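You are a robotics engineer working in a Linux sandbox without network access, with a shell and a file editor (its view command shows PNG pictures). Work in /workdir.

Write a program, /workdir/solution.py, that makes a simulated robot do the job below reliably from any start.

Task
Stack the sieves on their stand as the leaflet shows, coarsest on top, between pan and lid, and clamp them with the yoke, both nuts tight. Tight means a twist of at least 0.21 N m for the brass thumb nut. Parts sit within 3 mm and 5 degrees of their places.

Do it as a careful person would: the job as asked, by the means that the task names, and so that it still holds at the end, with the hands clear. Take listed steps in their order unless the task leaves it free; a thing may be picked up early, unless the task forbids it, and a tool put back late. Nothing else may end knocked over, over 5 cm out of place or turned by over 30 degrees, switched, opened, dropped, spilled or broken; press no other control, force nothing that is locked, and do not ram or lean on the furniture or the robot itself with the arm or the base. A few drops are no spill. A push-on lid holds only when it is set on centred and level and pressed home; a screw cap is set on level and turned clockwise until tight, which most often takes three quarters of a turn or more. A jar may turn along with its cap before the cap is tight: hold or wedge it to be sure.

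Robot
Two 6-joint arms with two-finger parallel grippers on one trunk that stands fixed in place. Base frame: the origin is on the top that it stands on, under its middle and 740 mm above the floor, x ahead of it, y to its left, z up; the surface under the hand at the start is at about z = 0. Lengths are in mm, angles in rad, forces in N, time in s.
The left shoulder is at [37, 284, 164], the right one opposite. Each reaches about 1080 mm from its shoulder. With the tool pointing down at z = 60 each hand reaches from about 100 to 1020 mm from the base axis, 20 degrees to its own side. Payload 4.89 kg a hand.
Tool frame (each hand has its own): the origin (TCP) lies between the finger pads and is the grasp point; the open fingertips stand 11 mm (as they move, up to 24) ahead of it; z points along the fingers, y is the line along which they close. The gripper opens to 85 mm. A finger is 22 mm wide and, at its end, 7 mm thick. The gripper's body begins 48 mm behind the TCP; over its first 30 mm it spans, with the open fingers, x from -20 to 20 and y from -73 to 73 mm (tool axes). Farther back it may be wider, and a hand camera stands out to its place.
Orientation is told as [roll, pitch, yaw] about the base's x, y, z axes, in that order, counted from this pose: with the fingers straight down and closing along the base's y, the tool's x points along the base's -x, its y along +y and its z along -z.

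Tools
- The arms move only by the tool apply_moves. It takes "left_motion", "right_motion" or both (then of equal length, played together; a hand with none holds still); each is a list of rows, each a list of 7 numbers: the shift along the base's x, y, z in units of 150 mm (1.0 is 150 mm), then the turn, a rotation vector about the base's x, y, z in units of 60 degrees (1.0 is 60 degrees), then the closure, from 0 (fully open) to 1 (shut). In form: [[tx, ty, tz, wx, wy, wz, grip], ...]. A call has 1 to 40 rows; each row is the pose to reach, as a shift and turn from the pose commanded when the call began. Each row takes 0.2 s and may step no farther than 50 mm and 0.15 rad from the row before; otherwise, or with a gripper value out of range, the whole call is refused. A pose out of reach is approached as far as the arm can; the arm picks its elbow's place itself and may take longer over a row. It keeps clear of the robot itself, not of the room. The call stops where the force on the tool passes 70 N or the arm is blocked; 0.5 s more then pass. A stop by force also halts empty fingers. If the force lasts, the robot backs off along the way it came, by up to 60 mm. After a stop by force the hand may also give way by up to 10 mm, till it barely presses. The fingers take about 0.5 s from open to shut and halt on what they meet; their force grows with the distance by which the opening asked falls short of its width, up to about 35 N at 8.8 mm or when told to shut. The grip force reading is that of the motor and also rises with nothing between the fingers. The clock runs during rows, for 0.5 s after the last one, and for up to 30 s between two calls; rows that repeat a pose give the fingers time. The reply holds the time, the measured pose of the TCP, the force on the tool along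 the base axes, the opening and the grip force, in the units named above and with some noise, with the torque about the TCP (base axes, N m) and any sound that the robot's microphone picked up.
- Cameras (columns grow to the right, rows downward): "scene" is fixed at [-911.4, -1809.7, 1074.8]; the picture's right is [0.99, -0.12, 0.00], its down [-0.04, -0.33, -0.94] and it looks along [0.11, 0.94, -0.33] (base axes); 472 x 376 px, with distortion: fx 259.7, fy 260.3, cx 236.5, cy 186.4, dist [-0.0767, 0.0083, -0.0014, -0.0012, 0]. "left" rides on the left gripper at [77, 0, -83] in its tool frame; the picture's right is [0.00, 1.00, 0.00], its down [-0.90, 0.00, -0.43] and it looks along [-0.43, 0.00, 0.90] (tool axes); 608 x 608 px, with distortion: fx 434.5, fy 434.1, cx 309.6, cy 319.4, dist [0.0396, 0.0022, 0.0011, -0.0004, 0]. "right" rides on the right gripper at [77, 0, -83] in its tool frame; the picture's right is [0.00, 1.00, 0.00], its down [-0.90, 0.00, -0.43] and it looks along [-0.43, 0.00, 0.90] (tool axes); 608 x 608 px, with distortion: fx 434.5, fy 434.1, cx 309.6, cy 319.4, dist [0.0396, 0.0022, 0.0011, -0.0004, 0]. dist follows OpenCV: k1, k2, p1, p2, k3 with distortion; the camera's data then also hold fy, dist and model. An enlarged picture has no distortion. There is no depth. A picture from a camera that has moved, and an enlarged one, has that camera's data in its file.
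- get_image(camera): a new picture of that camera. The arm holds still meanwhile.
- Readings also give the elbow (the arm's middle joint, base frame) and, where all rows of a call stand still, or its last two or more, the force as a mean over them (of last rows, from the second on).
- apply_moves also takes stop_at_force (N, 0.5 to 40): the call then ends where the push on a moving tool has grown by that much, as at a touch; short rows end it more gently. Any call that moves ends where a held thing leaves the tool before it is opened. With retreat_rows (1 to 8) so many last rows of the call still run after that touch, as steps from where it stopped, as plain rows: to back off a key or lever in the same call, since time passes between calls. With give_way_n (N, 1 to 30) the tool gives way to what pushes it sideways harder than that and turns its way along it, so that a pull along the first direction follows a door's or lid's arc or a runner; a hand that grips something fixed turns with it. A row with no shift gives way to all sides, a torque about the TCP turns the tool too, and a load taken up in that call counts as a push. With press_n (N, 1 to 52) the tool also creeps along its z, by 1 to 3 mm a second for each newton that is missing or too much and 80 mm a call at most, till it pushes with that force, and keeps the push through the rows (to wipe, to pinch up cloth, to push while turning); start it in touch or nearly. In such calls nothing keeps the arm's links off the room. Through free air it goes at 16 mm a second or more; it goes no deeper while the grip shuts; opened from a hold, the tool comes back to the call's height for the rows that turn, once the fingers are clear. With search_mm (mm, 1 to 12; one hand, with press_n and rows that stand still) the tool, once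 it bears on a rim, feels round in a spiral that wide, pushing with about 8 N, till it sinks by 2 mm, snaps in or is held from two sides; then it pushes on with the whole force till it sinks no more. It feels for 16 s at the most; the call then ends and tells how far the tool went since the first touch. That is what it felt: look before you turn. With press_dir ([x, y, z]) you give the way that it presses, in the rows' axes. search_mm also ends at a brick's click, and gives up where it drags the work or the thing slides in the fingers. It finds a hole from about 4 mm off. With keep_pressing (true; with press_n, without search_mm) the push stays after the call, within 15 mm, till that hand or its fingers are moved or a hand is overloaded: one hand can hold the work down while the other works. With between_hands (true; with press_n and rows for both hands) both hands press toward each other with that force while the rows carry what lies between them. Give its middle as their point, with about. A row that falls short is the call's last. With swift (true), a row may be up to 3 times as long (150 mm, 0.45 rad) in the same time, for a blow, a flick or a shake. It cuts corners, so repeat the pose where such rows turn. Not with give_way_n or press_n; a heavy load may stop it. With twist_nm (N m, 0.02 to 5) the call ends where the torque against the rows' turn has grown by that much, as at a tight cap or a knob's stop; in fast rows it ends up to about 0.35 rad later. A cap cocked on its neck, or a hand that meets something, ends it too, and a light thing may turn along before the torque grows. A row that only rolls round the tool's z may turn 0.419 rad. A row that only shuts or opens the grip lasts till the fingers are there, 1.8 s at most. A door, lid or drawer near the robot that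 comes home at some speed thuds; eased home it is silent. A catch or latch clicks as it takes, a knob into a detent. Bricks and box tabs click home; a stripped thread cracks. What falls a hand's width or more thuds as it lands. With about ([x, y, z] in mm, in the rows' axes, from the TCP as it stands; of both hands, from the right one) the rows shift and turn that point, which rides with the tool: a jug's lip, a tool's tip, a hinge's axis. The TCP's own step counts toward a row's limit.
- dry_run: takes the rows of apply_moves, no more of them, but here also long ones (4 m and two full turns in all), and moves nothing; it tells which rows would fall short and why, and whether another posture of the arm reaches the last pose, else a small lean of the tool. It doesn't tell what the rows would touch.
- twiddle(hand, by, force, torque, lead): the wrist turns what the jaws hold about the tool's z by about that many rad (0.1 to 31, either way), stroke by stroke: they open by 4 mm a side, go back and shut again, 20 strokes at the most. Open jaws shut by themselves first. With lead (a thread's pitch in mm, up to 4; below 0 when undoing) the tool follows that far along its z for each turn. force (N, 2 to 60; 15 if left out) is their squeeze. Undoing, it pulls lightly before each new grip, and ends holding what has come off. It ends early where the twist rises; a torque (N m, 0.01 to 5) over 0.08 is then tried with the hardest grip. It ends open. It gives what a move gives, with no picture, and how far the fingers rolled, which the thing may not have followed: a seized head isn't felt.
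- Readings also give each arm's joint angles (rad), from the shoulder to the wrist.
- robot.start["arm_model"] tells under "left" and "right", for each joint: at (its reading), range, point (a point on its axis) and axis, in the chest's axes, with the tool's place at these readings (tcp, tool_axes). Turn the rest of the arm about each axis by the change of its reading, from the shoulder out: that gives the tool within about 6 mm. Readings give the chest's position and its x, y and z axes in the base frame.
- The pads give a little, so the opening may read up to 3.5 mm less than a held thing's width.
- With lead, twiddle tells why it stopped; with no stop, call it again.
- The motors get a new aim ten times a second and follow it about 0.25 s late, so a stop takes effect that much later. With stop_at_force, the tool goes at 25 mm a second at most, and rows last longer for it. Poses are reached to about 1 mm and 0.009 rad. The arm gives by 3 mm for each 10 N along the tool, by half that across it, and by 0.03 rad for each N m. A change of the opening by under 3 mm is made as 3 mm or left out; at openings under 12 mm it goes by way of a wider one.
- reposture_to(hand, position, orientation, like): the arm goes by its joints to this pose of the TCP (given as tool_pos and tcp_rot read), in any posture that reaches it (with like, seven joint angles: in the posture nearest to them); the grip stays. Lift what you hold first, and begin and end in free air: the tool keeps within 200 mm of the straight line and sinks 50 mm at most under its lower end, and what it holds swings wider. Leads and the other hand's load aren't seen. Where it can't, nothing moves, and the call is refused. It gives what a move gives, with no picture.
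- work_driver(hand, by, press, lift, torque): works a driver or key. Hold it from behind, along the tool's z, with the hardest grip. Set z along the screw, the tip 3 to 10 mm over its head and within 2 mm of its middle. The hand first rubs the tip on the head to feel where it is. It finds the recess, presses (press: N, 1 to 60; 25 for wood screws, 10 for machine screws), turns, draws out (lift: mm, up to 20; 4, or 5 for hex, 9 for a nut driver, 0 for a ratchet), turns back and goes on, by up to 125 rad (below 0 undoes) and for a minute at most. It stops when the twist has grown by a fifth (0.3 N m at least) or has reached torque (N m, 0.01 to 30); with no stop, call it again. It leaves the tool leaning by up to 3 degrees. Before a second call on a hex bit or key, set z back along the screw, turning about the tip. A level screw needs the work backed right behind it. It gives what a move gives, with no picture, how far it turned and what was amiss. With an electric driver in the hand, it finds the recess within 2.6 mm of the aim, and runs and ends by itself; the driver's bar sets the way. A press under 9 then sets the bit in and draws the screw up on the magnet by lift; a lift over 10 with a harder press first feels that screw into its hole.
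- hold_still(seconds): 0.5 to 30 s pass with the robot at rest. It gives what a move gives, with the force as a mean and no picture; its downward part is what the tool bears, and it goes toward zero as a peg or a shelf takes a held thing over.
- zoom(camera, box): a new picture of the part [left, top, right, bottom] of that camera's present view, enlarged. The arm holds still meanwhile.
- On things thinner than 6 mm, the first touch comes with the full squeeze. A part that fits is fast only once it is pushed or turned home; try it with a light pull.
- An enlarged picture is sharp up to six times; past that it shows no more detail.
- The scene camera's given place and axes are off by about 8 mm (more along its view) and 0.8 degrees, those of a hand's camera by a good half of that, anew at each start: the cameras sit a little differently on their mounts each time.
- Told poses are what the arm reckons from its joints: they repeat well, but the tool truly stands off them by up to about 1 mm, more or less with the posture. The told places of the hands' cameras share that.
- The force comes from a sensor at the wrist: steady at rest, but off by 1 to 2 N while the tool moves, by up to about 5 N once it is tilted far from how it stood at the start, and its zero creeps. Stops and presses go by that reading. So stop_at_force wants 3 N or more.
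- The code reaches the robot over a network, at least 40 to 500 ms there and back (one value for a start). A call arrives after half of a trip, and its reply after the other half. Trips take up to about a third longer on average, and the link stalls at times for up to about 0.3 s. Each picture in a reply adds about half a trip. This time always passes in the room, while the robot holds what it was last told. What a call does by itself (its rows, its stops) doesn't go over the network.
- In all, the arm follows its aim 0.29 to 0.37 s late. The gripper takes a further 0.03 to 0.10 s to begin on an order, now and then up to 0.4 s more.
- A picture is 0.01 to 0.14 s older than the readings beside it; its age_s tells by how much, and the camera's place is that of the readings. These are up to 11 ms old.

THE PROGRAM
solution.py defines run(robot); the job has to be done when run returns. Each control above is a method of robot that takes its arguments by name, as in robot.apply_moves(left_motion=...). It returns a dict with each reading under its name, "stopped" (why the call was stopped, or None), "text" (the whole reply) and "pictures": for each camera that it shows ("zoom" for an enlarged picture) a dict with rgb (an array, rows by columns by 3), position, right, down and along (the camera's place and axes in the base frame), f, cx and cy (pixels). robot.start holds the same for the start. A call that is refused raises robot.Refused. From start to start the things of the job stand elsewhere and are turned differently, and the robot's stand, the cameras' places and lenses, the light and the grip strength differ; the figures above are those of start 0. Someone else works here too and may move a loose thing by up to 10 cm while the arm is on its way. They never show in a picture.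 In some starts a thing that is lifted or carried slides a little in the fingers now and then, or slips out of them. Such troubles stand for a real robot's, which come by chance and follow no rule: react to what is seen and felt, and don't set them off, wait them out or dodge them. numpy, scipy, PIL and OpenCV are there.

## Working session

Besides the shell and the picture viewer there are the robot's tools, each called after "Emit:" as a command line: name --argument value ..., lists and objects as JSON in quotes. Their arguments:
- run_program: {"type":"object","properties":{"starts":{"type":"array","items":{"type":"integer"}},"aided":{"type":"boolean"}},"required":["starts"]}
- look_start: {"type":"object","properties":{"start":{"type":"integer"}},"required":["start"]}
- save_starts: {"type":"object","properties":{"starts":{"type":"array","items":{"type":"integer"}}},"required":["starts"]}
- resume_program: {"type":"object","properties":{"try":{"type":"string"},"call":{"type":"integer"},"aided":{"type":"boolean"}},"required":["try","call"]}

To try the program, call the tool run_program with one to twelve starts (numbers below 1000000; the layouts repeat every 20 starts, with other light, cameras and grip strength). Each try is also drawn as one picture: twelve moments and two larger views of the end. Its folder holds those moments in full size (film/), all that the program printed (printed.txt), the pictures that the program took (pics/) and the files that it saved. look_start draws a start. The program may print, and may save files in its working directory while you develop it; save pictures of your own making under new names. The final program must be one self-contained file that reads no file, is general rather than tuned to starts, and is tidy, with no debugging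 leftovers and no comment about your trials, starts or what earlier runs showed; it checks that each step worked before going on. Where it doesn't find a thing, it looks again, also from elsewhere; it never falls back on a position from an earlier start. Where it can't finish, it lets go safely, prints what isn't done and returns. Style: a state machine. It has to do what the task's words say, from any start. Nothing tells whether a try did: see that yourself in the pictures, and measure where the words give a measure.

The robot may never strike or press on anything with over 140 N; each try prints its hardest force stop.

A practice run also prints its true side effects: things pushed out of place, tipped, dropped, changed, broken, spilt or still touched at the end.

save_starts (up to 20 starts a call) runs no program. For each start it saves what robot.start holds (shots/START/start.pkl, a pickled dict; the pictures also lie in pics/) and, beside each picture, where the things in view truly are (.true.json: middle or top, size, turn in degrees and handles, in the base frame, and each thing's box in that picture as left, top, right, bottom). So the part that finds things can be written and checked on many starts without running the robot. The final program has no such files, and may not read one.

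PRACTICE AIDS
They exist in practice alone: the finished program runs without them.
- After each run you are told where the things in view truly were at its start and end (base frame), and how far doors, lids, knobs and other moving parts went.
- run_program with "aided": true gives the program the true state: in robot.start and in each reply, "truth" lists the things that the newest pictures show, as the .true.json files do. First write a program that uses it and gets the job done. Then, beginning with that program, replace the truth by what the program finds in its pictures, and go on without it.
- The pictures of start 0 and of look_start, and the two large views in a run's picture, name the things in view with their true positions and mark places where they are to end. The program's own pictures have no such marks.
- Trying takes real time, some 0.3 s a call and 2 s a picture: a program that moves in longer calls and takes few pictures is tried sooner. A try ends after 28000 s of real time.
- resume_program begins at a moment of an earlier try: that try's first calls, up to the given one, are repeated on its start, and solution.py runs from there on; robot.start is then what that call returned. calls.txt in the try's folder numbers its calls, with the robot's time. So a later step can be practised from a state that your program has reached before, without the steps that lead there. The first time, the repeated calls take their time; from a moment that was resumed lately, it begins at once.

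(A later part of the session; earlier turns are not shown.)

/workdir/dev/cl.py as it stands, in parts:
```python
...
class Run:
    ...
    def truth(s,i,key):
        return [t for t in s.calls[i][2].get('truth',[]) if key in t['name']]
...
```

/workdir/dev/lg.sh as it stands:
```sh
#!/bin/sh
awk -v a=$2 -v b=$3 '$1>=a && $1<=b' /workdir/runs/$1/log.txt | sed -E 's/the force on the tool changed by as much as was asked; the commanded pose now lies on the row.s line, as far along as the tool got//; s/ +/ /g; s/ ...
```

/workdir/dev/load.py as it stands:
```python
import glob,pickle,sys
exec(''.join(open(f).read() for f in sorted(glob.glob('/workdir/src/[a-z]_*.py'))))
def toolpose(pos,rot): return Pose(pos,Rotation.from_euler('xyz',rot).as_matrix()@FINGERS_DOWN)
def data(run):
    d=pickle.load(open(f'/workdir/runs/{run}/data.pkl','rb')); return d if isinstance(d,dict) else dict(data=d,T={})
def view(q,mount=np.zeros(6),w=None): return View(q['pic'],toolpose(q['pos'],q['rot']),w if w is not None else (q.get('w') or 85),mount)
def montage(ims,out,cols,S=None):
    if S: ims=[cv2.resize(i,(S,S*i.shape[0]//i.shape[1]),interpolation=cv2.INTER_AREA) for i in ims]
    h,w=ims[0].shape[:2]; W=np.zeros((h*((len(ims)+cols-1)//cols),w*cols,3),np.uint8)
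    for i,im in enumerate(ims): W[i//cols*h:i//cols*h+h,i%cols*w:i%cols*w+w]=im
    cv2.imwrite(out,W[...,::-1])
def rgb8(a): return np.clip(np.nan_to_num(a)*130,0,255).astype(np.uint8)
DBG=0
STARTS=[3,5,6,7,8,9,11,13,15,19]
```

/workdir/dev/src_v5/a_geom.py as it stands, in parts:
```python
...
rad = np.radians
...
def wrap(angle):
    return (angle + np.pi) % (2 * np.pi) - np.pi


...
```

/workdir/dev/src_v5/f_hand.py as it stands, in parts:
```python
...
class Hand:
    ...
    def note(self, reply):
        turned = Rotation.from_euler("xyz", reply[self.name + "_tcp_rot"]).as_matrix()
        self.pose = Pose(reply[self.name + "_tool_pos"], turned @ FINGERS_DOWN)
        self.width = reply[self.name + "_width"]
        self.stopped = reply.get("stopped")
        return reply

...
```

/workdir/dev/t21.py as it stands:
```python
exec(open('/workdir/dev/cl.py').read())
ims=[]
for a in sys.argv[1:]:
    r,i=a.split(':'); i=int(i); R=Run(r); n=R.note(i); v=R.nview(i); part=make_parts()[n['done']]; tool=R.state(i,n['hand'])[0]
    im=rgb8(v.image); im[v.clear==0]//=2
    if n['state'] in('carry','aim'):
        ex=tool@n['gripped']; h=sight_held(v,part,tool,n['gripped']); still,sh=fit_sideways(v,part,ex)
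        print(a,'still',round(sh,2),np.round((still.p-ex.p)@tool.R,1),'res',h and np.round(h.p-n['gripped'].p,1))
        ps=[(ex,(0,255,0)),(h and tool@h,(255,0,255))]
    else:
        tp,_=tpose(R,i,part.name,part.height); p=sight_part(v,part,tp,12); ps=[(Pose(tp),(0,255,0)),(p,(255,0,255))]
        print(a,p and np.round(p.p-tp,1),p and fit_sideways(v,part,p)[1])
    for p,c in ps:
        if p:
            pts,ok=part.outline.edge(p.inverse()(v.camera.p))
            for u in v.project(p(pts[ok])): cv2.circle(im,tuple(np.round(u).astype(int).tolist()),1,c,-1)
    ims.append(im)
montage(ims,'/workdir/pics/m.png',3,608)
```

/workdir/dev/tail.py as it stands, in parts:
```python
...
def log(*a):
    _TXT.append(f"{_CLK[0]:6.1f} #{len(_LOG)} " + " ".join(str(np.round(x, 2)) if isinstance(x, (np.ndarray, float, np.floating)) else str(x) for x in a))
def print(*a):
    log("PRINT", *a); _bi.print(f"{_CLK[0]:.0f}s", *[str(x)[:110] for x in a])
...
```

Emit:
run_program --starts '[153,145,140,141,142,143,144,146,147,148,149,150]' --aided true

```text
start 153: the program ran to its end; ended at 938 s after 423 calls; force stops 0; side effects: none; picture: runs/027_start153/film.png
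truly, at the start (base frame, mm): sieve stand middle [255.0, 10.0, 112.0], turned -90.0 degrees; receiver pan middle [277.0, -197.0, 22.0], turned -90.0 degrees; blue sieve middle [387.0, 343.0, 22.0], turned -121.0 degrees; green sieve middle [411.0, -197.0, 22.0], turned -103.0 degrees; yellow sieve middle [245.0, 208.0, 22.0], turned -87.0 degrees; red sieve middle [385.0, 207.0, 22.0], turned -70.0 degrees; black sieve middle [247.0, 344.0, 22.0], turned -53.0 degrees; sieve lid middle [411.0, -333.0, 23.0], turned -90.0 degrees; sieve stack leaflet middle [606.0, 48.0, 133.0], turned -92.0 degrees; sieve tray middle [314.0, 276.0, 5.0], turned -91.0 degrees; sieve clamp tray middle [315.0, -265.0, 6.0], turned -90.0 degrees
truly, at the end (base frame, mm): sieve stand middle [254.0, 10.0, 112.0], turned -90.0 degrees; receiver pan middle [254.0, 10.0, 40.0], turned -40.0 degrees; blue sieve middle [254.0, 10.0, 67.0], turned -91.0 degrees; green sieve middle [255.0, 10.0, 94.0], turned -89.0 degrees; yellow sieve middle [255.0, 10.0, 121.0], turned -89.0 degrees; red sieve middle [255.0, 10.0, 148.0], turned -88.0 degrees; black sieve middle [254.0, 10.0, 175.0], turned -89.0 degrees; sieve lid middle [255.0, 11.0, 203.0], turned -30.0 degrees; clamp yoke middle [255.0, 10.0, 202.0], turned -90.0 degrees; sieve tray middle [314.0, 276.0, 5.0], turned -91.0 degrees; sieve clamp tray middle [315.0, -265.0, 6.0], turned -90.0 degrees
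truly, parts that move: card tray right front ear turns from 90 (shut) to 0 (open) degrees: 0 at the start, 0 to 0 on the way, 0 at the end; card tray right outer wall turns from 90 (shut) to 0 (open) degrees: 0 at the start, 0 to 0 on the way, 0 at the end; card tray right back ear turns from 90 (shut) to 0 (open) degrees: 0 at the start, 0 to 0 on the way, 0 at the end; card tray right inner wall turns from 90 (shut) to 0 (open) degrees: 0 at the start, 0 to 0 on the way, 0 at the end
938s The stack is built and clamped.

start 145: the program ran to its end; ended at 1080 s after 422 calls; force stops 0; side effects: none; picture: runs/027_start145/film.png
truly, at the start (base frame, mm): sieve stand middle [305.0, -90.0, 112.0], turned -90.0 degrees; receiver pan middle [331.0, -304.0, 22.0], turned -89.0 degrees; blue sieve middle [442.0, 253.0, 22.0], turned -120.0 degrees; green sieve middle [465.0, -302.0, 22.0], turned -102.0 degrees; yellow sieve middle [302.0, 118.0, 22.0], turned -86.0 degrees; red sieve middle [442.0, 117.0, 22.0], turned -69.0 degrees; sieve lid middle [467.0, -438.0, 23.0], turned -89.0 degrees; clamp yoke middle [239.0, -373.0, 17.0], turned -89.0 degrees; sieve stack leaflet middle [655.0, 26.0, 133.0], turned -87.0 degrees; sieve tray middle [370.0, 186.0, 5.0], turned -90.0 degrees; sieve clamp tray middle [370.0, -371.0, 6.0], turned -89.0 degrees
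truly, at the end (base frame, mm): sieve stand middle [305.0, -90.0, 112.0], turned -90.0 degrees; receiver pan middle [305.0, -90.0, 40.0], turned 19.0 degrees; blue sieve middle [305.0, -90.0, 67.0], turned -90.0 degrees; green sieve middle [305.0, -90.0, 94.0], turned -90.0 degrees; yellow sieve middle [305.0, -90.0, 121.0], turned -90.0 degrees; red sieve middle [304.0, -90.0, 148.0], turned -92.0 degrees; black sieve middle [304.0, -90.0, 175.0], turned -88.0 degrees; sieve lid middle [304.0, -90.0, 203.0], turned -41.0 degrees; clamp yoke middle [305.0, -90.0, 202.0], turned -90.0 degrees; sieve clamp tray middle [370.0, -371.0, 6.0], turned -89.0 degrees
truly, parts that move: card tray right front ear turns from 90 (shut) to 0 (open) degrees: 0 at the start, 0 to 0 on the way, 0 at the end; card tray right outer wall turns from 90 (shut) to 0 (open) degrees: 0 at the start, 0 to 0 on the way, 0 at the end; card tray right inner wall turns from 90 (shut) to 0 (open) degrees: 0 at the start, 0 to 0 on the way, 0 at the end; card tray right back ear turns from 90 (shut) to 0 (open) degrees: 0 at the start, 0 to 0 on the way, 0 at the end
144s approach: the pan isn't where it was
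1080s The stack is built and clamped.

start 140: the program ran to its end; ended at 1147 s after 606 calls; force stops 0; side effects: none; picture: runs/027_start140/film.png
truly, at the start (base frame, mm): sieve stand middle [305.0, -40.0, 112.0], turned -90.0 degrees; receiver pan middle [327.0, -247.0, 22.0], turned -90.0 degrees; blue sieve middle [437.0, 303.0, 22.0], turned -120.0 degrees; green sieve middle [461.0, -247.0, 22.0], turned -103.0 degrees; red sieve middle [437.0, 167.0, 22.0], turned -69.0 degrees; black sieve middle [297.0, 303.0, 22.0], turned -52.0 degrees; sieve lid middle [461.0, -383.0, 23.0], turned -90.0 degrees; clamp yoke middle [234.0, -315.0, 17.0], turned -90.0 degrees; sieve stack leaflet middle [647.0, -81.0, 133.0], turned -91.0 degrees; sieve tray middle [365.0, 235.0, 5.0], turned -90.0 degrees; sieve clamp tray middle [365.0, -315.0, 6.0], turned -90.0 degrees
truly, at the end (base frame, mm): sieve stand middle [305.0, -40.0, 112.0], turned -90.0 degrees; receiver pan middle [305.0, -40.0, 40.0], turned -40.0 degrees; blue sieve middle [305.0, -40.0, 67.0], turned -90.0 degrees; green sieve middle [305.0, -40.0, 94.0], turned -90.0 degrees; yellow sieve middle [305.0, -40.0, 121.0], turned -91.0 degrees; red sieve middle [305.0, -40.0, 148.0], turned -91.0 degrees; black sieve middle [305.0, -39.0, 175.0], turned -88.0 degrees; sieve lid middle [305.0, -39.0, 203.0], turned -30.0 degrees; clamp yoke middle [305.0, -40.0, 202.0], turned -90.0 degrees; sieve clamp tray middle [365.0, -315.0, 6.0], turned -90.0 degrees
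truly, parts that move: card tray right front ear turns from 90 (shut) to 0 (open) degrees: 0 at the start, 0 to 0 on the way, 0 at the end; card tray right outer wall turns from 90 (shut) to 0 (open) degrees: 0 at the start, 0 to 0 on the way, 0 at the end; card tray right back ear turns from 90 (shut) to 0 (open) degrees: 0 at the start, 0 to 0 on the way, 0 at the end; card tray right inner wall turns from 90 (shut) to 0 (open) degrees: 0 at the start, 0 to 0 on the way, 0 at the end
202s inspect: the blue sieve sits 0.7 mm and 5 degrees off
336s inspect: the yellow sieve sits 1.6 mm and 6 degrees off
458s inspect: the black sieve sits 2.0 mm and 4 degrees off
521s inspect: the black sieve sits 2.0 mm and 4 degrees off
1147s The stack is built and clamped.

start 141: the program ran to its end; ended at 962 s after 422 calls; force stops 0; side effects: none; picture: runs/027_start141/film.png
truly, at the start (base frame, mm): sieve stand middle [318.0, -55.0, 112.0], turned -87.0 degrees; receiver pan middle [320.0, -260.0, 22.0], turned -86.0 degrees; blue sieve middle [437.0, 303.0, 22.0], turned -120.0 degrees; green sieve middle [454.0, -251.0, 22.0], turned -99.0 degrees; yellow sieve middle [297.0, 167.0, 22.0], turned -86.0 degrees; red sieve middle [437.0, 167.0, 22.0], turned -69.0 degrees; black sieve middle [297.0, 303.0, 22.0], turned -52.0 degrees; sieve lid middle [462.0, -387.0, 23.0], turned -86.0 degrees; clamp yoke middle [231.0, -333.0, 17.0], turned -86.0 degrees; sieve stack leaflet middle [656.0, -63.0, 133.0], turned -92.0 degrees; sieve tray middle [365.0, 235.0, 5.0], turned -90.0 degrees; sieve clamp tray middle [362.0, -325.0, 6.0], turned -86.0 degrees
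truly, at the end (base frame, mm): sieve stand middle [318.0, -55.0, 112.0], turned -87.0 degrees; receiver pan middle [318.0, -56.0, 40.0], turned 13.0 degrees; blue sieve middle [318.0, -55.0, 67.0], turned -86.0 degrees; green sieve middle [319.0, -55.0, 94.0], turned -87.0 degrees; yellow sieve middle [319.0, -55.0, 121.0], turned -86.0 degrees; red sieve middle [318.0, -56.0, 148.0], turned -86.0 degrees; black sieve middle [318.0, -56.0, 175.0], turned -86.0 degrees; clamp yoke middle [318.0, -55.0, 202.0], turned -87.0 degrees; brass thumb nut middle [314.0, 17.0, 216.0], turned 23.0 degrees; sieve clamp tray middle [362.0, -325.0, 6.0], turned -86.0 degrees
truly, parts that move: card tray right inner wall turns from 90 (shut) to 0 (open) degrees: 0 at the start, 0 to 0 on the way, 0 at the end
124s approach: the pan isn't where it was
962s The stack is built and clamped.

start 142: the program ran to its end; ended at 873 s after 420 calls; force stops 0; side effects: none; picture: runs/027_start142/film.png
truly, at the start (base frame, mm): sieve stand middle [305.0, 10.0, 112.0], turned -90.0 degrees; receiver pan middle [327.0, -197.0, 22.0], turned -90.0 degrees; blue sieve middle [437.0, 353.0, 22.0], turned -120.0 degrees; green sieve middle [461.0, -197.0, 22.0], turned -103.0 degrees; yellow sieve middle [297.0, 217.0, 22.0], turned -86.0 degrees; red sieve middle [437.0, 217.0, 22.0], turned -69.0 degrees; black sieve middle [297.0, 353.0, 22.0], turned -52.0 degrees; sieve lid middle [461.0, -333.0, 23.0], turned -90.0 degrees; clamp yoke middle [234.0, -265.0, 17.0], turned -90.0 degrees; sieve stack leaflet middle [656.0, -25.0, 133.0], turned -89.0 degrees; sieve tray middle [365.0, 285.0, 5.0], turned -90.0 degrees; sieve clamp tray middle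 [365.0, -265.0, 6.0], turned -90.0 degrees
truly, at the end (base frame, mm): sieve stand middle [305.0, 10.0, 112.0], turned -90.0 degrees; receiver pan middle [305.0, 10.0, 40.0], turned -43.0 degrees; blue sieve middle [305.0, 11.0, 67.0], turned -90.0 degrees; green sieve middle [306.0, 11.0, 94.0], turned -91.0 degrees; yellow sieve middle [306.0, 11.0, 121.0], turned -91.0 degrees; red sieve middle [306.0, 11.0, 148.0], turned -90.0 degrees; black sieve middle [305.0, 11.0, 175.0], turned -91.0 degrees; sieve lid middle [305.0, 10.0, 203.0], turned -42.0 degrees; clamp yoke middle [305.0, 10.0, 202.0], turned -90.0 degrees; sieve tray middle [365.0, 285.0, 5.0], turned -90.0 degrees; sieve clamp tray middle [365.0, -265.0, 6.0], turned -90.0 degrees
truly, parts that move: card tray right front ear turns from 90 (shut) to 0 (open) degrees: 0 at the start, 0 to 0 on the way, 0 at the end; card tray right outer wall turns from 90 (shut) to 0 (open) degrees: 0 at the start, 0 to 0 on the way, 0 at the end; card tray right back ear turns from 90 (shut) to 0 (open) degrees: 0 at the start, 0 to 0 on the way, 0 at the end; card tray right inner wall turns from 90 (shut) to 0 (open) degrees: 0 at the start, 0 to 0 on the way, 0 at the end
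873s The stack is built and clamped.

start 143: the program ran to its end; ended at 1160 s after 434 calls; force stops 0; side effects: none; picture: runs/027_start143/film.png
truly, at the start (base frame, mm): sieve stand middle [318.0, -55.0, 112.0], turned -89.0 degrees; blue sieve middle [437.0, 303.0, 22.0], turned -120.0 degrees; green sieve middle [461.0, -247.0, 22.0], turned -103.0 degrees; yellow sieve middle [297.0, 167.0, 22.0], turned -86.0 degrees; red sieve middle [437.0, 167.0, 22.0], turned -69.0 degrees; black sieve middle [297.0, 303.0, 22.0], turned -52.0 degrees; sieve lid middle [461.0, -383.0, 23.0], turned -90.0 degrees; sieve stack leaflet middle [664.0, 26.0, 133.0], turned -89.0 degrees; sieve tray middle [365.0, 235.0, 5.0], turned -90.0 degrees; sieve clamp tray middle [365.0, -315.0, 6.0], turned -90.0 degrees
truly, at the end (base frame, mm): sieve stand middle [318.0, -55.0, 112.0], turned -89.0 degrees; receiver pan middle [318.0, -55.0, 40.0], turned -53.0 degrees; blue sieve middle [318.0, -55.0, 67.0], turned -89.0 degrees; green sieve middle [319.0, -55.0, 94.0], turned -90.0 degrees; yellow sieve middle [319.0, -55.0, 121.0], turned -89.0 degrees; red sieve middle [319.0, -55.0, 148.0], turned -88.0 degrees; black sieve middle [319.0, -54.0, 175.0], turned -89.0 degrees; clamp yoke middle [318.0, -56.0, 202.0], turned -89.0 degrees; brass thumb nut middle [316.0, 17.0, 216.0], turned 21.0 degrees; sieve clamp tray middle [365.0, -315.0, 6.0], turned -90.0 degrees
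1159s The stack is built and clamped.

start 144: the program ran to its end; ended at 1274 s after 615 calls; force stops 0; side effects: none; picture: runs/027_start144/film.png
truly, at the start (base frame, mm): sieve stand middle [307.0, -53.0, 112.0], turned -91.0 degrees; receiver pan middle [327.0, -247.0, 22.0], turned -90.0 degrees; blue sieve middle [437.0, 303.0, 22.0], turned -120.0 degrees; green sieve middle [461.0, -247.0, 22.0], turned -103.0 degrees; yellow sieve middle [297.0, 167.0, 22.0], turned -86.0 degrees; red sieve middle [437.0, 167.0, 22.0], turned -69.0 degrees; black sieve middle [297.0, 303.0, 22.0], turned -52.0 degrees; sieve lid middle [461.0, -383.0, 23.0], turned -90.0 degrees; clamp yoke middle [234.0, -315.0, 17.0], turned -90.0 degrees; sieve stack leaflet middle [651.0, -91.0, 133.0], turned -93.0 degrees; sieve tray middle [365.0, 235.0, 5.0], turned -90.0 degrees; sieve clamp tray middle [365.0, -315.0, 6.0], turned -90.0 degrees
truly, at the end (base frame, mm): sieve stand middle [307.0, -53.0, 112.0], turned -91.0 degrees; receiver pan middle [307.0, -53.0, 40.0], turned -42.0 degrees; blue sieve middle [307.0, -53.0, 67.0], turned -92.0 degrees; green sieve middle [307.0, -53.0, 94.0], turned -92.0 degrees; yellow sieve middle [307.0, -53.0, 121.0], turned -93.0 degrees; red sieve middle [308.0, -53.0, 148.0], turned -95.0 degrees; black sieve middle [308.0, -52.0, 175.0], turned -92.0 degrees; sieve lid middle [308.0, -52.0, 203.0], turned -79.0 degrees; clamp yoke middle [307.0, -52.0, 202.0], turned -91.0 degrees; sieve clamp tray middle [365.0, -315.0, 6.0], turned -90.0 degrees
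truly, parts that move: card tray right inner wall turns from 90 (shut) to 0 (open) degrees: 0 at the start, 0 to 0 on the way, 0 at the end
262s inspect: the blue sieve sits 0.5 mm and 5 degrees off
513s inspect: the black sieve sits 1.8 mm and 6 degrees off
596s seat: the black sieve doesn't go home
655s approach: the lid isn't where it was
1274s The stack is built and clamped.

start 146: the program ran to its end; ended at 930 s after 419 calls; force stops 0; side effects: none; picture: runs/027_start146/film.png
truly, at the start (base frame, mm): sieve stand middle [319.0, -24.0, 112.0], turned -92.0 degrees; receiver pan middle [328.0, -246.0, 22.0], turned -93.0 degrees; blue sieve middle [437.0, 303.0, 22.0], turned -120.0 degrees; green sieve middle [462.0, -252.0, 22.0], turned -106.0 degrees; yellow sieve middle [297.0, 167.0, 22.0], turned -86.0 degrees; red sieve middle [437.0, 167.0, 22.0], turned -69.0 degrees; black sieve middle [297.0, 303.0, 22.0], turned -52.0 degrees; sieve lid middle [463.0, -398.0, 23.0], turned 162.0 degrees; clamp yoke middle [232.0, -309.0, 17.0], turned -93.0 degrees; sieve stack leaflet middle [645.0, -44.0, 133.0], turned -89.0 degrees; sieve clamp tray middle [363.0, -315.0, 6.0], turned -93.0 degrees; sieve tray middle [365.0, 235.0, 5.0], turned -90.0 degrees
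truly, at the end (base frame, mm): sieve stand middle [318.0, -25.0, 112.0], turned -92.0 degrees; receiver pan middle [319.0, -24.0, 40.0], turned -47.0 degrees; blue sieve middle [319.0, -24.0, 67.0], turned -93.0 degrees; green sieve middle [319.0, -25.0, 94.0], turned -91.0 degrees; yellow sieve middle [320.0, -25.0, 121.0], turned -94.0 degrees; red sieve middle [320.0, -25.0, 148.0], turned -95.0 degrees; black sieve middle [320.0, -25.0, 175.0], turned -91.0 degrees; sieve lid middle [320.0, -24.0, 203.0], turned -140.0 degrees; clamp yoke middle [319.0, -24.0, 202.0], turned -92.0 degrees; brass thumb nut middle [321.0, 47.0, 216.0], turned 144.0 degrees; sieve clamp tray middle [363.0, -315.0, 6.0], turned -93.0 degrees
truly, parts that move: card tray right inner wall turns from 90 (shut) to 0 (open) degrees: 0 at the start, 0 to 0 on the way, 0 at the end
930s The stack is built and clamped.

start 147: the program ran to its end; ended at 945 s after 453 calls; force stops 0; side effects: none; picture: runs/027_start147/film.png
truly, at the start (base frame, mm): sieve stand middle [309.0, 13.0, 112.0], turned -92.0 degrees; receiver pan middle [326.0, -192.0, 22.0], turned -88.0 degrees; blue sieve middle [437.0, 353.0, 22.0], turned -120.0 degrees; green sieve middle [460.0, -186.0, 22.0], turned -101.0 degrees; red sieve middle [437.0, 217.0, 22.0], turned -69.0 degrees; black sieve middle [297.0, 353.0, 22.0], turned -52.0 degrees; sieve lid middle [465.0, -322.0, 23.0], turned -88.0 degrees; clamp yoke middle [236.0, -263.0, 17.0], turned -88.0 degrees; sieve stack leaflet middle [659.0, -28.0, 133.0], turned -92.0 degrees; sieve clamp tray middle [367.0, -258.0, 6.0], turned -88.0 degrees; sieve tray middle [365.0, 285.0, 5.0], turned -90.0 degrees
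truly, at the end (base frame, mm): sieve stand middle [309.0, 13.0, 112.0], turned -92.0 degrees; receiver pan middle [309.0, 13.0, 40.0], turned -40.0 degrees; blue sieve middle [309.0, 13.0, 67.0], turned -92.0 degrees; green sieve middle [309.0, 14.0, 94.0], turned -92.0 degrees; yellow sieve middle [309.0, 14.0, 121.0], turned -91.0 degrees; red sieve middle [310.0, 13.0, 148.0], turned -91.0 degrees; black sieve middle [310.0, 13.0, 175.0], turned -91.0 degrees; sieve lid middle [310.0, 14.0, 203.0], turned -42.0 degrees; clamp yoke middle [309.0, 13.0, 202.0], turned -92.0 degrees; sieve tray middle [365.0, 285.0, 5.0], turned -90.0 degrees; sieve clamp tray middle [367.0, -258.0, 6.0], turned -88.0 degrees
truly, parts that move: card tray right front ear turns from 90 (shut) to 0 (open) degrees: 0 at the start, 0 to 0 on the way, 0 at the end; card tray right outer wall turns from 90 (shut) to 0 (open) degrees: 0 at the start, 0 to 0 on the way, 0 at the end; card tray right back ear turns from 90 (shut) to 0 (open) degrees: 0 at the start, 0 to 0 on the way, 0 at the end; card tray right inner wall turns from 90 (shut) to 0 (open) degrees: 0 at the start, 0 to 0 on the way, 0 at the end
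224s inspect: the green sieve sits 0.6 mm and 5 degrees off
419s carry: the move was stopped in row 4 (right hand): the held thing left the tool; the commanded pose is now the
945s The stack is built and clamped.

start 148: the program ran to its end; ended at 1132 s after 444 calls; force stops 0; side effects: none; picture: runs/027_start148/film.png
truly, at the start (base frame, mm): sieve stand middle [305.0, 60.0, 112.0], turned -90.0 degrees; receiver pan middle [327.0, -143.0, 22.0], turned -92.0 degrees; blue sieve middle [437.0, 403.0, 22.0], turned -120.0 degrees; green sieve middle [460.0, -148.0, 22.0], turned -105.0 degrees; yellow sieve middle [297.0, 267.0, 22.0], turned -86.0 degrees; red sieve middle [437.0, 267.0, 22.0], turned -69.0 degrees; black sieve middle [297.0, 403.0, 22.0], turned -52.0 degrees; sieve lid middle [456.0, -284.0, 23.0], turned -92.0 degrees; clamp yoke middle [231.0, -208.0, 17.0], turned -92.0 degrees; brass thumb nut middle [323.0, -253.0, 12.0], turned 88.0 degrees; brass thumb nut middle [321.0, -313.0, 12.0], turned 88.0 degrees; sieve stack leaflet middle [654.0, 39.0, 133.0], turned -88.0 degrees; sieve clamp tray middle [362.0, -213.0, 6.0], turned -92.0 degrees; sieve tray middle [365.0, 335.0, 5.0], turned -90.0 degrees
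truly, at the end (base frame, mm): sieve stand middle [305.0, 60.0, 112.0], turned -90.0 degrees; receiver pan middle [305.0, 60.0, 40.0], turned -45.0 degrees; blue sieve middle [306.0, 60.0, 67.0], turned -90.0 degrees; green sieve middle [306.0, 60.0, 94.0], turned -90.0 degrees; yellow sieve middle [306.0, 60.0, 121.0], turned -91.0 degrees; red sieve middle [306.0, 61.0, 148.0], turned -92.0 degrees; black sieve middle [306.0, 61.0, 175.0], turned -89.0 degrees; sieve lid middle [306.0, 61.0, 203.0], turned -56.0 degrees; clamp yoke middle [305.0, 60.0, 202.0], turned -90.0 degrees; brass thumb nut middle [305.0, -12.0, 216.0], turned -18.0 degrees; brass thumb nut middle [305.0, 132.0, 216.0], turned 88.0 degrees; sieve tray middle [365.0, 335.0, 5.0], turned -90.0 degrees
266s approach: the green sieve isn't where it was
1132s The stack is built and clamped.

start 149: the program ran to its end; ended at 1103 s after 482 calls; force stops 0; side effects: none; picture: runs/027_start149/film.png
truly, at the start (base frame, mm): sieve stand middle [316.0, -46.0, 112.0], turned -90.0 degrees; receiver pan middle [327.0, -234.0, 22.0], turned -90.0 degrees; blue sieve middle [440.0, 306.0, 22.0], turned -120.0 degrees; green sieve middle [461.0, -235.0, 22.0], turned -103.0 degrees; yellow sieve middle [300.0, 171.0, 22.0], turned -86.0 degrees; red sieve middle [458.0, 156.0, 22.0], turned 178.0 degrees; black sieve middle [300.0, 307.0, 22.0], turned -52.0 degrees; sieve lid middle [461.0, -371.0, 23.0], turned -90.0 degrees; clamp yoke middle [234.0, -302.0, 17.0], turned -90.0 degrees; sieve stack leaflet middle [650.0, -22.0, 133.0], turned -87.0 degrees; sieve tray middle [368.0, 238.0, 5.0], turned -90.0 degrees; sieve clamp tray middle [365.0, -302.0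, 6.0], turned -90.0 degrees
truly, at the end (base frame, mm): sieve stand middle [315.0, -46.0, 112.0], turned -90.0 degrees; receiver pan middle [315.0, -46.0, 40.0], turned -4.0 degrees; blue sieve middle [316.0, -46.0, 67.0], turned -90.0 degrees; green sieve middle [316.0, -46.0, 94.0], turned -90.0 degrees; yellow sieve middle [316.0, -46.0, 121.0], turned -90.0 degrees; red sieve middle [316.0, -46.0, 148.0], turned 90.0 degrees; black sieve middle [316.0, -45.0, 175.0], turned -90.0 degrees; sieve lid middle [316.0, -45.0, 203.0], turned -42.0 degrees; clamp yoke middle [316.0, -46.0, 202.0], turned -90.0 degrees; sieve clamp tray middle [365.0, -302.0, 6.0], turned -90.0 degrees; sieve tray middle [368.0, 238.0, 5.0], turned -90.0 degrees
truly, parts that move: card tray right outer wall turns from 90 (shut) to 0 (open) degrees: 0 at the start, 0 to 0 on the way, 0 at the end; card tray right inner wall turns from 90 (shut) to 0 (open) degrees: 0 at the start, 0 to 0 on the way, 0 at the end
243s seat: the pan doesn't go home
1103s The stack is built and clamped.

start 150: the program ran to its end; ended at 966 s after 436 calls; force stops 0; side effects: none; picture: runs/027_start150/film.png
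truly, at the start (base frame, mm): sieve stand middle [317.0, -33.0, 112.0], turned -92.0 degrees; receiver pan middle [325.0, -236.0, 22.0], turned -91.0 degrees; blue sieve middle [437.0, 303.0, 22.0], turned -120.0 degrees; green sieve middle [459.0, -237.0, 22.0], turned -104.0 degrees; yellow sieve middle [297.0, 167.0, 22.0], turned -86.0 degrees; red sieve middle [437.0, 167.0, 22.0], turned -69.0 degrees; black sieve middle [297.0, 303.0, 22.0], turned -52.0 degrees; sieve lid middle [458.0, -373.0, 23.0], turned -91.0 degrees; sieve stack leaflet middle [647.0, -5.0, 133.0], turned -88.0 degrees; sieve tray middle [365.0, 235.0, 5.0], turned -90.0 degrees; sieve clamp tray middle [363.0, -304.0, 6.0], turned -91.0 degrees
truly, at the end (base frame, mm): sieve stand middle [317.0, -33.0, 112.0], turned -92.0 degrees; receiver pan middle [317.0, -34.0, 40.0], turned 4.0 degrees; blue sieve middle [317.0, -33.0, 67.0], turned -93.0 degrees; green sieve middle [317.0, -33.0, 94.0], turned -92.0 degrees; yellow sieve middle [318.0, -33.0, 121.0], turned -92.0 degrees; red sieve middle [318.0, -32.0, 148.0], turned -92.0 degrees; black sieve middle [317.0, -32.0, 175.0], turned -91.0 degrees; clamp yoke middle [316.0, -34.0, 202.0], turned -92.0 degrees; sieve clamp tray middle [363.0, -304.0, 6.0], turned -91.0 degrees
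108s approach: the pan isn't where it was
966s The stack is built and clamped.
```

```bash
cd /workdir && export OMP_NUM_THREADS=1 && cat > dev/t59.py <<'E'
exec(open('/workdir/dev/cl.py').read())
import glob,os
rows=[]
for d in sorted(glob.glob('/workdir/runs/02[1567]_*')):
    name=os.path.basename(d); R=Run(name)
    last={}
    for i in range(len(R.calls)):
        for t in R.calls[i][2].get('truth',[]) or []: last[t['name']]=t
    sy=last['sieve stand']['yaw']; acc={}
    for j,l in enumerate(R.log):
        m=re.search(r'#(\d+) INSPECT (\w+ sieve) .*T \[\(\[.*\], ([-\d.]+),',l)
        if m and 'sight_label' in R.log[j-1] and 'None' not in R.log[j-1]:
            yaw=float(re.search(r'yaw ([-\d.]+)',R.log[j-1])[1]); st=R.note(int(m[1])-1)['stand']
            meas=np.degrees(wrap(rad(yaw)-st.yaw)); true=(float(m[3])-sy+90)%180-90
            ok='PRINT' not in R.log[j+1]
            rows.append((meas,true,ok,m[2]))
            if ok: acc[m[2]]=(round(meas,1),true)
    for k,(meas,true) in acc.items():
        fin=(last[k]['yaw']-sy+90)%180-90
        if abs(fin)>=3 or abs(fin-true)>=2: print(name,k,'measured',meas,'true then',true,'final',fin)
a=np.array([r[:2] for r in rows]); print(len(a),'err mean',(a[:,0]-a[:,1]).mean(),'sd',(a[:,0]-a[:,1]).std(),'max',np.abs(a[:,0]-a[:,1]).max())
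print(np.histogram(np.abs(a[:,0]),[0,1,2,2.5,3,3.75,5,20])[0])
for k in set(r[3] for r in rows):
    b=np.array([r[:2] for r in rows if r[3]==k]); print(k,np.round((b[:,0]-b[:,1]).mean(),2),np.round((b[:,0]-b[:,1]).std(),2),'true mean',np.round(b[:,1].mean(),2))
E
python3 dev/t59.py
```

```text
021_start119 green sieve measured -3.1 true then -3.0 final -3.0
021_start122 yellow sieve measured -3.0 true then -3.0 final -3.0
025_start125 green sieve measured -1.9 true then -2.0 final -3.0
025_start125 yellow sieve measured 1.0 true then 1.0 final -1.0
025_start125 red sieve measured 2.0 true then 2.0 final -1.0
025_start134 black sieve measured 3.4 true then 4.0 final 3.0
026_start133 blue sieve measured -3.0 true then -2.0 final -3.0
026_start133 red sieve measured -3.0 true then -3.0 final -3.0
027_start140 red sieve measured 0.9 true then 1.0 final -1.0
027_start144 red sieve measured 2.2 true then 2.0 final -4.0
027_start146 red sieve measured -2.6 true then -3.0 final -3.0
214 err mean -0.030336725628191185 sd 0.3633197955453417 max 1.3290816434658388
[132  50   9   3   3  12   5]
red sieve 0.0 0.28 true mean -0.03
yellow sieve -0.03 0.42 true mean -0.82
blue sieve -0.06 0.46 true mean -0.52
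green sieve -0.02 0.17 true mean 0.2
black sieve -0.04 0.38 true mean 0.36
```

```bash
cd /workdir && export OMP_NUM_THREADS=1 && sh dev/lg.sh 027_start144 455 650 170 | grep -v "sight_held\|sight_base"; cat > dev/t60.py <<'E'
exec(open('/workdir/dev/cl.py').read())
R=Run(sys.argv[1]); prev=None
for i,(n,k,r) in enumerate(R.calls):
    t=R.truth(i,sys.argv[2])
    if t and t[0]['centre'][2]>60 and (t[0]['yaw'],t[0]['tilt'])!=prev:
        prev=(t[0]['yaw'],t[0]['tilt']); print(i,r.get('clock'),R.notes[i]['state'],R.notes[i]['done'],t[0]['centre'],prev)
E
python3 dev/t60.py 027_start144 "red sieve" | tail -12
```

```text
 456.3 #300 CARRY black sieve held [0.2 1. 4.6] [-0.1 -0. -0.5] at [305.4 -52.8 249.5] yaw 35.0 tilt 0.3 w 3.6 T [([306.0, -54.0, 266.0], -96.0, 0)] 
 458.9 #302 AIM black sieve held [2.2 4. 0.9] [-0.1 -0. -0.5] at [307.7 -48.3 181.5] yaw 34.7 tilt 0.2 w 3.6 off [-0.02 0.12 -0. ] T [([306.0, -53.0, 194.0], -96.0, 1)] 
 462.7 #304 apply_moves {'stop_at_force': 4} stopped in row 5 (left hand): [347.3, -26.8, 210.2] F [0.3, 0.1, -1.1] w 4.0 []
 466.9 #307 apply_moves {'stop_at_force': 4} stopped in row 7 (left hand): [348.4, -26.9, 210.8] F [-0.2, 0.1, -1.2] w 3.6 []
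 470.3 #309 apply_moves {'stop_at_force': 4} stopped in row 9 (left hand): [345.4, -26.9, 209.7] F [0.0, 0.3, -0.3] w 4.0 []
 473.9 #311 apply_moves {'stop_at_force': 4} stopped in row 9 (left hand): [346.7, -25.9, 208.9] F [0.3, 0.1, -1.0] w 4.0 []
 480.4 #316 apply_moves {'stop_at_force': 4} stopped in row 8 (left hand): [346.3, -28.4, 210.6] F [0.2, 0.0, -0.9] w 3.6 []
 483.9 #318 apply_moves {'stop_at_force': 4} stopped in row 9 (left hand): [348.1, -25.1, 207.2] F [0.5, 0.4, -2.0] w 3.6 []
 487.4 #320 apply_moves {'stop_at_force': 4} stopped in row 9 (left hand): [344.9, -25.6, 209.5] F [0.4, -0.5, -0.6] w 4.0 []
 495.9 #327 apply_moves {'stop_at_force': 4} stopped in row 8 (left hand): [344.3, -29.2, 210.6] F [1.1, -0.2, -0.3] w 3.6 []
 499.1 #329 apply_moves {'stop_at_force': 4} stopped in row 7 (left hand): [348.9, -29.8, 211.6] F [0.5, 0.4, -1.2] w 3.6 []
 508.2 #336 apply_moves {'stop_at_force': 4} stopped in row 11 (left hand): [347.2, -26.9, 205.3] F [1.7, 1.9, -1.4] w 3.6 []
 510.9 #338 SEAT black sieve T [([307.0, -54.0, 176.0], -97.0, 0)] 
 513.3 #341 .sight_part black sieve near [306. -52. 158.] [305.5 -53.4 159.2] yaw 0.0 tilt 0.0
 513.3 #341 .sight_label [305.5 -53.4 159.2] yaw 173.0 tilt 0.0
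 513.3 #341 INSPECT black sieve drift [0. 0. 0.] T [([307.0, -54.0, 176.0], -97.0, 0)] 
 513.3 #341 PRINT inspect: the black sieve sits 1.8 mm and 6 degrees off
 513.3 #341 RECOVER black sieve T [([307.0, -54.0, 176.0], -97.0, 0)] 
 521.8 #346 .sight_part black sieve near [301. -54. 163.] [308.5 -53.8 158.9] yaw 0.0 tilt 0.0
 521.8 #346 FIND black sieve [308.5 -53.8 158.9] yaw 0.0 tilt 0.0 T [([307.0, -54.0, 176.0], -97.0, 0)] 
 526.0 #349 RECHECK black sieve T [([307.0, -54.0, 176.0], -97.0, 0)] 
 527.6 #352 .sight_part black sieve near [308. -54. 159.] [308.3 -53.6 159.3] yaw 0.0 tilt 0.0
 527.6 #352 .sight_label [308.3 -53.6 159.3] yaw 173.0 tilt 0.0
 527.6 #352 READ_LABEL black sieve [308.3 -53.6 159.3] yaw 173.0 tilt 0.0 T [([307.0, -54.0, 176.0], -97.0, 0)] 
 527.6 #353 CHOOSE_GRIP black sieve right cost 8.0 pick 144 lean 0 spare None T [([307.0, -54.0, 176.0], -97.0, 0)] 
 533.5 #356 APPROACH black sieve [309.8 -54. 158.7] yaw 173.0 tilt 0.0 T [([307.0, -54.0, 176.0], -97.0, 0)] 
 538.7 #360 GRIP black sieve held [-0.9 -2.1 0.4] [-0.1 -0. -0.3] at [311.8 -54.5 158.7] yaw -43.0 tilt 0.0 w 4.0 T [([309.0, -54.0, 176.0], -98.0, 0)] 
 543.3 #364 CARRY black sieve held [-0.5 -2.9 0.4] [-0.1 -0. -0.3] at [309. -52.7 253.8] yaw -37.1 tilt 0.3 w 4.0 T [([306.0, -52.0, 270.0], -92.0, 0)] 
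 545.8 #366 AIM black sieve held [-1. -3. 0.4] [-0.1 -0. -0.3] at [308.7 -52.2 178.1] yaw -37.1 tilt 0.3 w 4.0 off [-0.02 0.12 -0. ] T [([305.0, -52.0, 195.0], -92.0, 0)]
 549.8 #368 apply_moves {'stop_at_force': 4} stopped in row 7 (right hand): [346.9, -82.1, 207.3] F [-0.2, -0.4, -0.2] w 4.0 []
 553.3 #370 apply_moves {'stop_at_force': 4} stopped in row 9 (right hand): [348.2, -82.7, 204.5] F [0.3, -0.1, -0.6] w 4.0 []
 562.0 #377 apply_moves {'stop_at_force': 4} stopped in row 9 (right hand): [345.9, -82.0, 206.1] F [0.7, -0.7, 0.0] w 4.0 []
 568.5 #382 apply_moves {'stop_at_force': 4} stopped in row 9 (right hand): [346.4, -80.4, 206.4] F [-0.3, -0.9, -0.7] w 4.0 []
 577.5 #389 apply_moves {'stop_at_force': 4} stopped in row 10 (right hand): [347.1, -83.3, 203.6] F [-0.1, -0.7, -1.0] w 4.0 []
 581.0 #391 apply_moves {'stop_at_force': 4} stopped in row 9 (right hand): [348.6, -80.7, 205.1] F [0.1, -0.1, -1.4] w 4.0 []
 585.3 #394 apply_moves {'stop_at_force': 4} stopped in row 8 (right hand): [345.0, -80.1, 207.6] F [-0.2, -0.1, -1.1] w 4.0 []
 588.6 #396 apply_moves {'stop_at_force': 4} stopped in row 8 (right hand): [344.5, -84.4, 207.6] F [-0.3, -0.3, 0.3] w 4.0 []
 591.8 #398 apply_moves {'stop_at_force': 4} stopped in row 8 (right hand): [348.4, -84.6, 208.2] F [-0.2, -0.1, 1.1] w 4.0 []
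 595.5 #400 apply_moves {'stop_at_force': 4} stopped in row 10 (right hand): [347.1, -82.1, 203.9] F [1.6, -1.2, -0.3] w 4.0 []
 595.5 #400 SEAT black sieve T [([306.0, -51.0, 180.0], -93.0, 1)] 
 595.5 #400 PRINT seat: the black sieve doesn't go home
 603.8 #404 apply_moves {'stop_at_force': 5} stopped in row 18 (right hand): [344.3, -88.1, 200.1] F [-0.3, -0.3, 0.7] w 4.0 []
 606.5 #406 RECOVER black sieve T [([307.0, -53.0, 176.0], -98.0, 0)] 
 608.8 #410 .sight_part black sieve near [308. -53. 159.] [307.8 -53.1 159. ] yaw 0.0 tilt 0.0
 608.8 #410 FIND black sieve [307.8 -53.1 159. ] yaw 0.0 tilt 0.0 T [([307.0, -53.0, 176.0], -98.0, 0)] 
 613.2 #413 RECHECK black sieve T [([307.0, -53.0, 176.0], -98.0, 0)] 
 614.8 #416 .sight_part black sieve near [308. -53. 159.] [307.7 -52.9 159. ] yaw 0.0 tilt 0.0
 614.8 #416 .sight_label [307.7 -52.9 159. ] yaw 172.0 tilt 0.0
 614.8 #416 READ_LABEL black sieve [307.7 -52.9 159. ] yaw 172.0 tilt 0.0 T [([307.0, -53.0, 176.0], -98.0, 0)] 
 614.8 #417 CHOOSE_GRIP black sieve right cost 8.8 pick 12 lean 0 spare None T [([307.0, -53.0, 176.0], -98.0, 0)] 
 621.6 #420 APPROACH black sieve [306.9 -53.4 160.4] yaw 172.0 tilt 0.0 T [([307.0, -53.0, 176.0], -98.0, 0)] 
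 627.1 #424 GRIP black sieve held [0.9 1.3 0.3] [ 0.3 -0.1 -0. ] at [305.5 -54. 160.4] yaw -176.0 tilt 0.0 w 3.6 T [([306.0, -54.0, 176.0], -99.0, 0)] 
 631.9 #428 CARRY black sieve held [1.4 2.4 0.3] [ 0.3 -0.1 -0. ] at [308.3 -52.6 253.2] yaw -169.5 tilt 0.2 w 3.6 T [([310.0, -52.0, 268.0], -93.0, 1)] 
 634.3 #430 AIM black sieve held [0.6 0.5 2.6] [ 0.3 -0.1 -0. ] at [310.4 -50.7 175.9] yaw -169.0 tilt 0.2 w 3.6 off [-0.02 0.12 -0. ] T [([310.0, -51.0, 193.0], -92.0, 1
 638.8 #432 apply_moves {'stop_at_force': 4} stopped in row 10 (right hand): [258.9, -60.9, 202.2] F [0.1, -0.3, 0.7] w 3.6 []
 641.4 #434 SEAT black sieve T [([309.0, -52.0, 176.0], -92.0, 0)] 
 645.0 #437 .sight_part black sieve near [309. -52. 158.] [309.3 -52. 159.5] yaw 0.0 tilt 0.0
 645.0 #437 .sight_label [309.3 -52. 159.5] yaw 178.0 tilt 0.0
 645.0 #437 INSPECT black sieve drift [0.48 0.21 0. ] T [([309.0, -52.0, 176.0], -92.0, 0)] 
 649.5 #441 .sight_part lid near [ 461. -383. 7.] [ 461.9 -383.2 5.7] yaw 0.0 tilt 0.0
 649.5 #441 FIND lid [ 461.9 -383.2 5.7] yaw 0.0 tilt 0.0 T [([461.0, -383.0, 23.0], -90.0, 0)] 
 649.5 #441 RECHECK lid T [([461.0, -383.0, 23.0], -90.0, 0)] 
 649.5 #442 CHOOSE_GRIP lid right cost 4.6 pick 0 lean 0 spare None T [([461.0, -383.0, 23.0], -90.0, 0)] 
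272 419.4 aim 4 [307.0, -54.0, 169.0] (-90.0, 0)
274 420.9 seat 4 [307.0, -52.0, 163.0] (-89.0, 0)
317 483.9 seat 5 [307.0, -54.0, 149.0] (-91.0, 0)
328 499.1 seat 5 [307.0, -54.0, 149.0] (-92.0, 0)
335 508.2 seat 5 [306.0, -56.0, 149.0] (-92.0, 1)
336 509.5 seat 5 [307.0, -54.0, 149.0] (-92.0, 0)
358 538.7 grip 5 [309.0, -54.0, 149.0] (-94.0, 0)
367 549.8 seat 5 [309.0, -54.0, 149.0] (-93.0, 0)
369 553.3 seat 5 [308.0, -52.0, 149.0] (-94.0, 0)
390 581.0 seat 5 [308.0, -51.0, 149.0] (-93.0, 0)
403 603.8 recover 5 [307.0, -53.0, 149.0] (-94.0, 0)
422 627.1 grip 5 [306.0, -54.0, 149.0] (-95.0, 0)
```

```bash
cd /workdir && export OMP_NUM_THREADS=1 && python3 dev/t21.py 027_start144:299 027_start144:301 027_start144:355 027_start144:359 027_start144:365 027_start144:340; cat dev/ev.py
```

```text
027_start144:299 still 0.21 [ 0.3  1.3 -0. ] res [-0.4 -0.5  3.7]
027_start144:301 still 0.31 [1.6 2.4 0. ] res [1.6 2.4 0. ]
027_start144:355 [ 2.8  0.2 -0.2] 0.57
027_start144:359 None None
027_start144:365 still 0.49 [-0.1 -0.9 -0. ] res [-0.1 -0.9 -0. ]
027_start144:340 [-1.5  0.6  0.7] 0.7692307692307693
# usage: ev.py partkey states runs...   replays perception on logged pictures against the truth
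exec(open('/workdir/dev/cl.py').read())
import os
def runs(pat): return [os.path.basename(p) for q in pat for p in sorted(glob.glob(f'/workdir/runs/{q}*')) if os.path.exists(p+'/calls.pkl')]
def cases(keys,states,pat):
    for r in runs(pat):
        R=Run(r)
        if not R.notes: continue
        parts=make_parts()
        for i in R.pics():
            n=R.notes[i]
            if not n or n['state'] not in states or n['done']>9: continue
            part=parts[n['done']]
            if not any(k in part.name for k in keys): continue
            n=R.note(i); T=[t for t in R.truth(i,'nut' if 'nut' in part.name else part.name) if 'tray' not in t['name']]
            if not T: continue
            ref=(R.state(i,n['hand'])[0].p if n['state'] in('carry','aim','grip','approach') or not n['pose'] else n['pose'].p)
            t=min(T,key=lambda t:np.linalg.norm(t['centre']-ref))
            yield R,i,n,part,np.array(t['centre'],float)-part.height/2*UP,t
if __name__=='__main__':
  keys=sys.argv[1].split(','); states=sys.argv[2].split(','); rng=np.random.default_rng(0); E={}
  for R,i,n,part,tp,t in cases(keys,states,sys.argv[3:]):
    v=R.nview(i); tool=R.state(i,n['hand'])[0]; st=n['state']; yaw=rad(t['yaw']+90) if 'yoke' in part.name else 0
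    if t['tilt']>25: continue
    if st in('carry','aim'):
        if R.calls[i][0]=='zoom' or not n['gripped']: continue
        h=sight_held(v,part,tool,n['gripped']); p=h and tool@h
    elif st=='approach':
        if apart(n['pose'].p,tp)>8: continue
        p,sh=measure(v,part,home_in(v,part.outline,n['pose'],8,2))
        if sh<.8*part.agreement: p=None
    else:
        if R.calls[i][0]!='zoom' or not v.within(tp+np.array([[x,y,part.height] for x in(-1,1) for y in(-1,1)])*[.6*min(part.radius,53),.6*min(part.radius,53),1]).all(): continue
        near=tp+rng.uniform(-5,5,3)*[1,1,.8]
        if os.environ.get('DZ'): near=near+rng.uniform(-8,22)*(v.camera.p-near)/(v.camera.p-near)[2]
        p=sight_part(v,part,near,14)
    e=p and np.r_[p(part.height/2*UP)-t['centre'],np.degrees(p.tilt)-t['tilt']]
    bad=p is None or np.abs(e[:2]).max()>3 or abs(e[2])>2.5 or abs(e[3])>3
    E.setdefault((part.name,st),[]).append(None if bad else e)
    if bad: print(R.name,i,st,part.name,None if p is None else np.round(e,1),'tilt',t['tilt'])
  for k,e in E.items():
    g=np.array([x for x in e if x is not None]).reshape(-1,4); print(k,len(g),'/',len(e),np.round(g.mean(0),1),np.round(g.std(0),1))
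```

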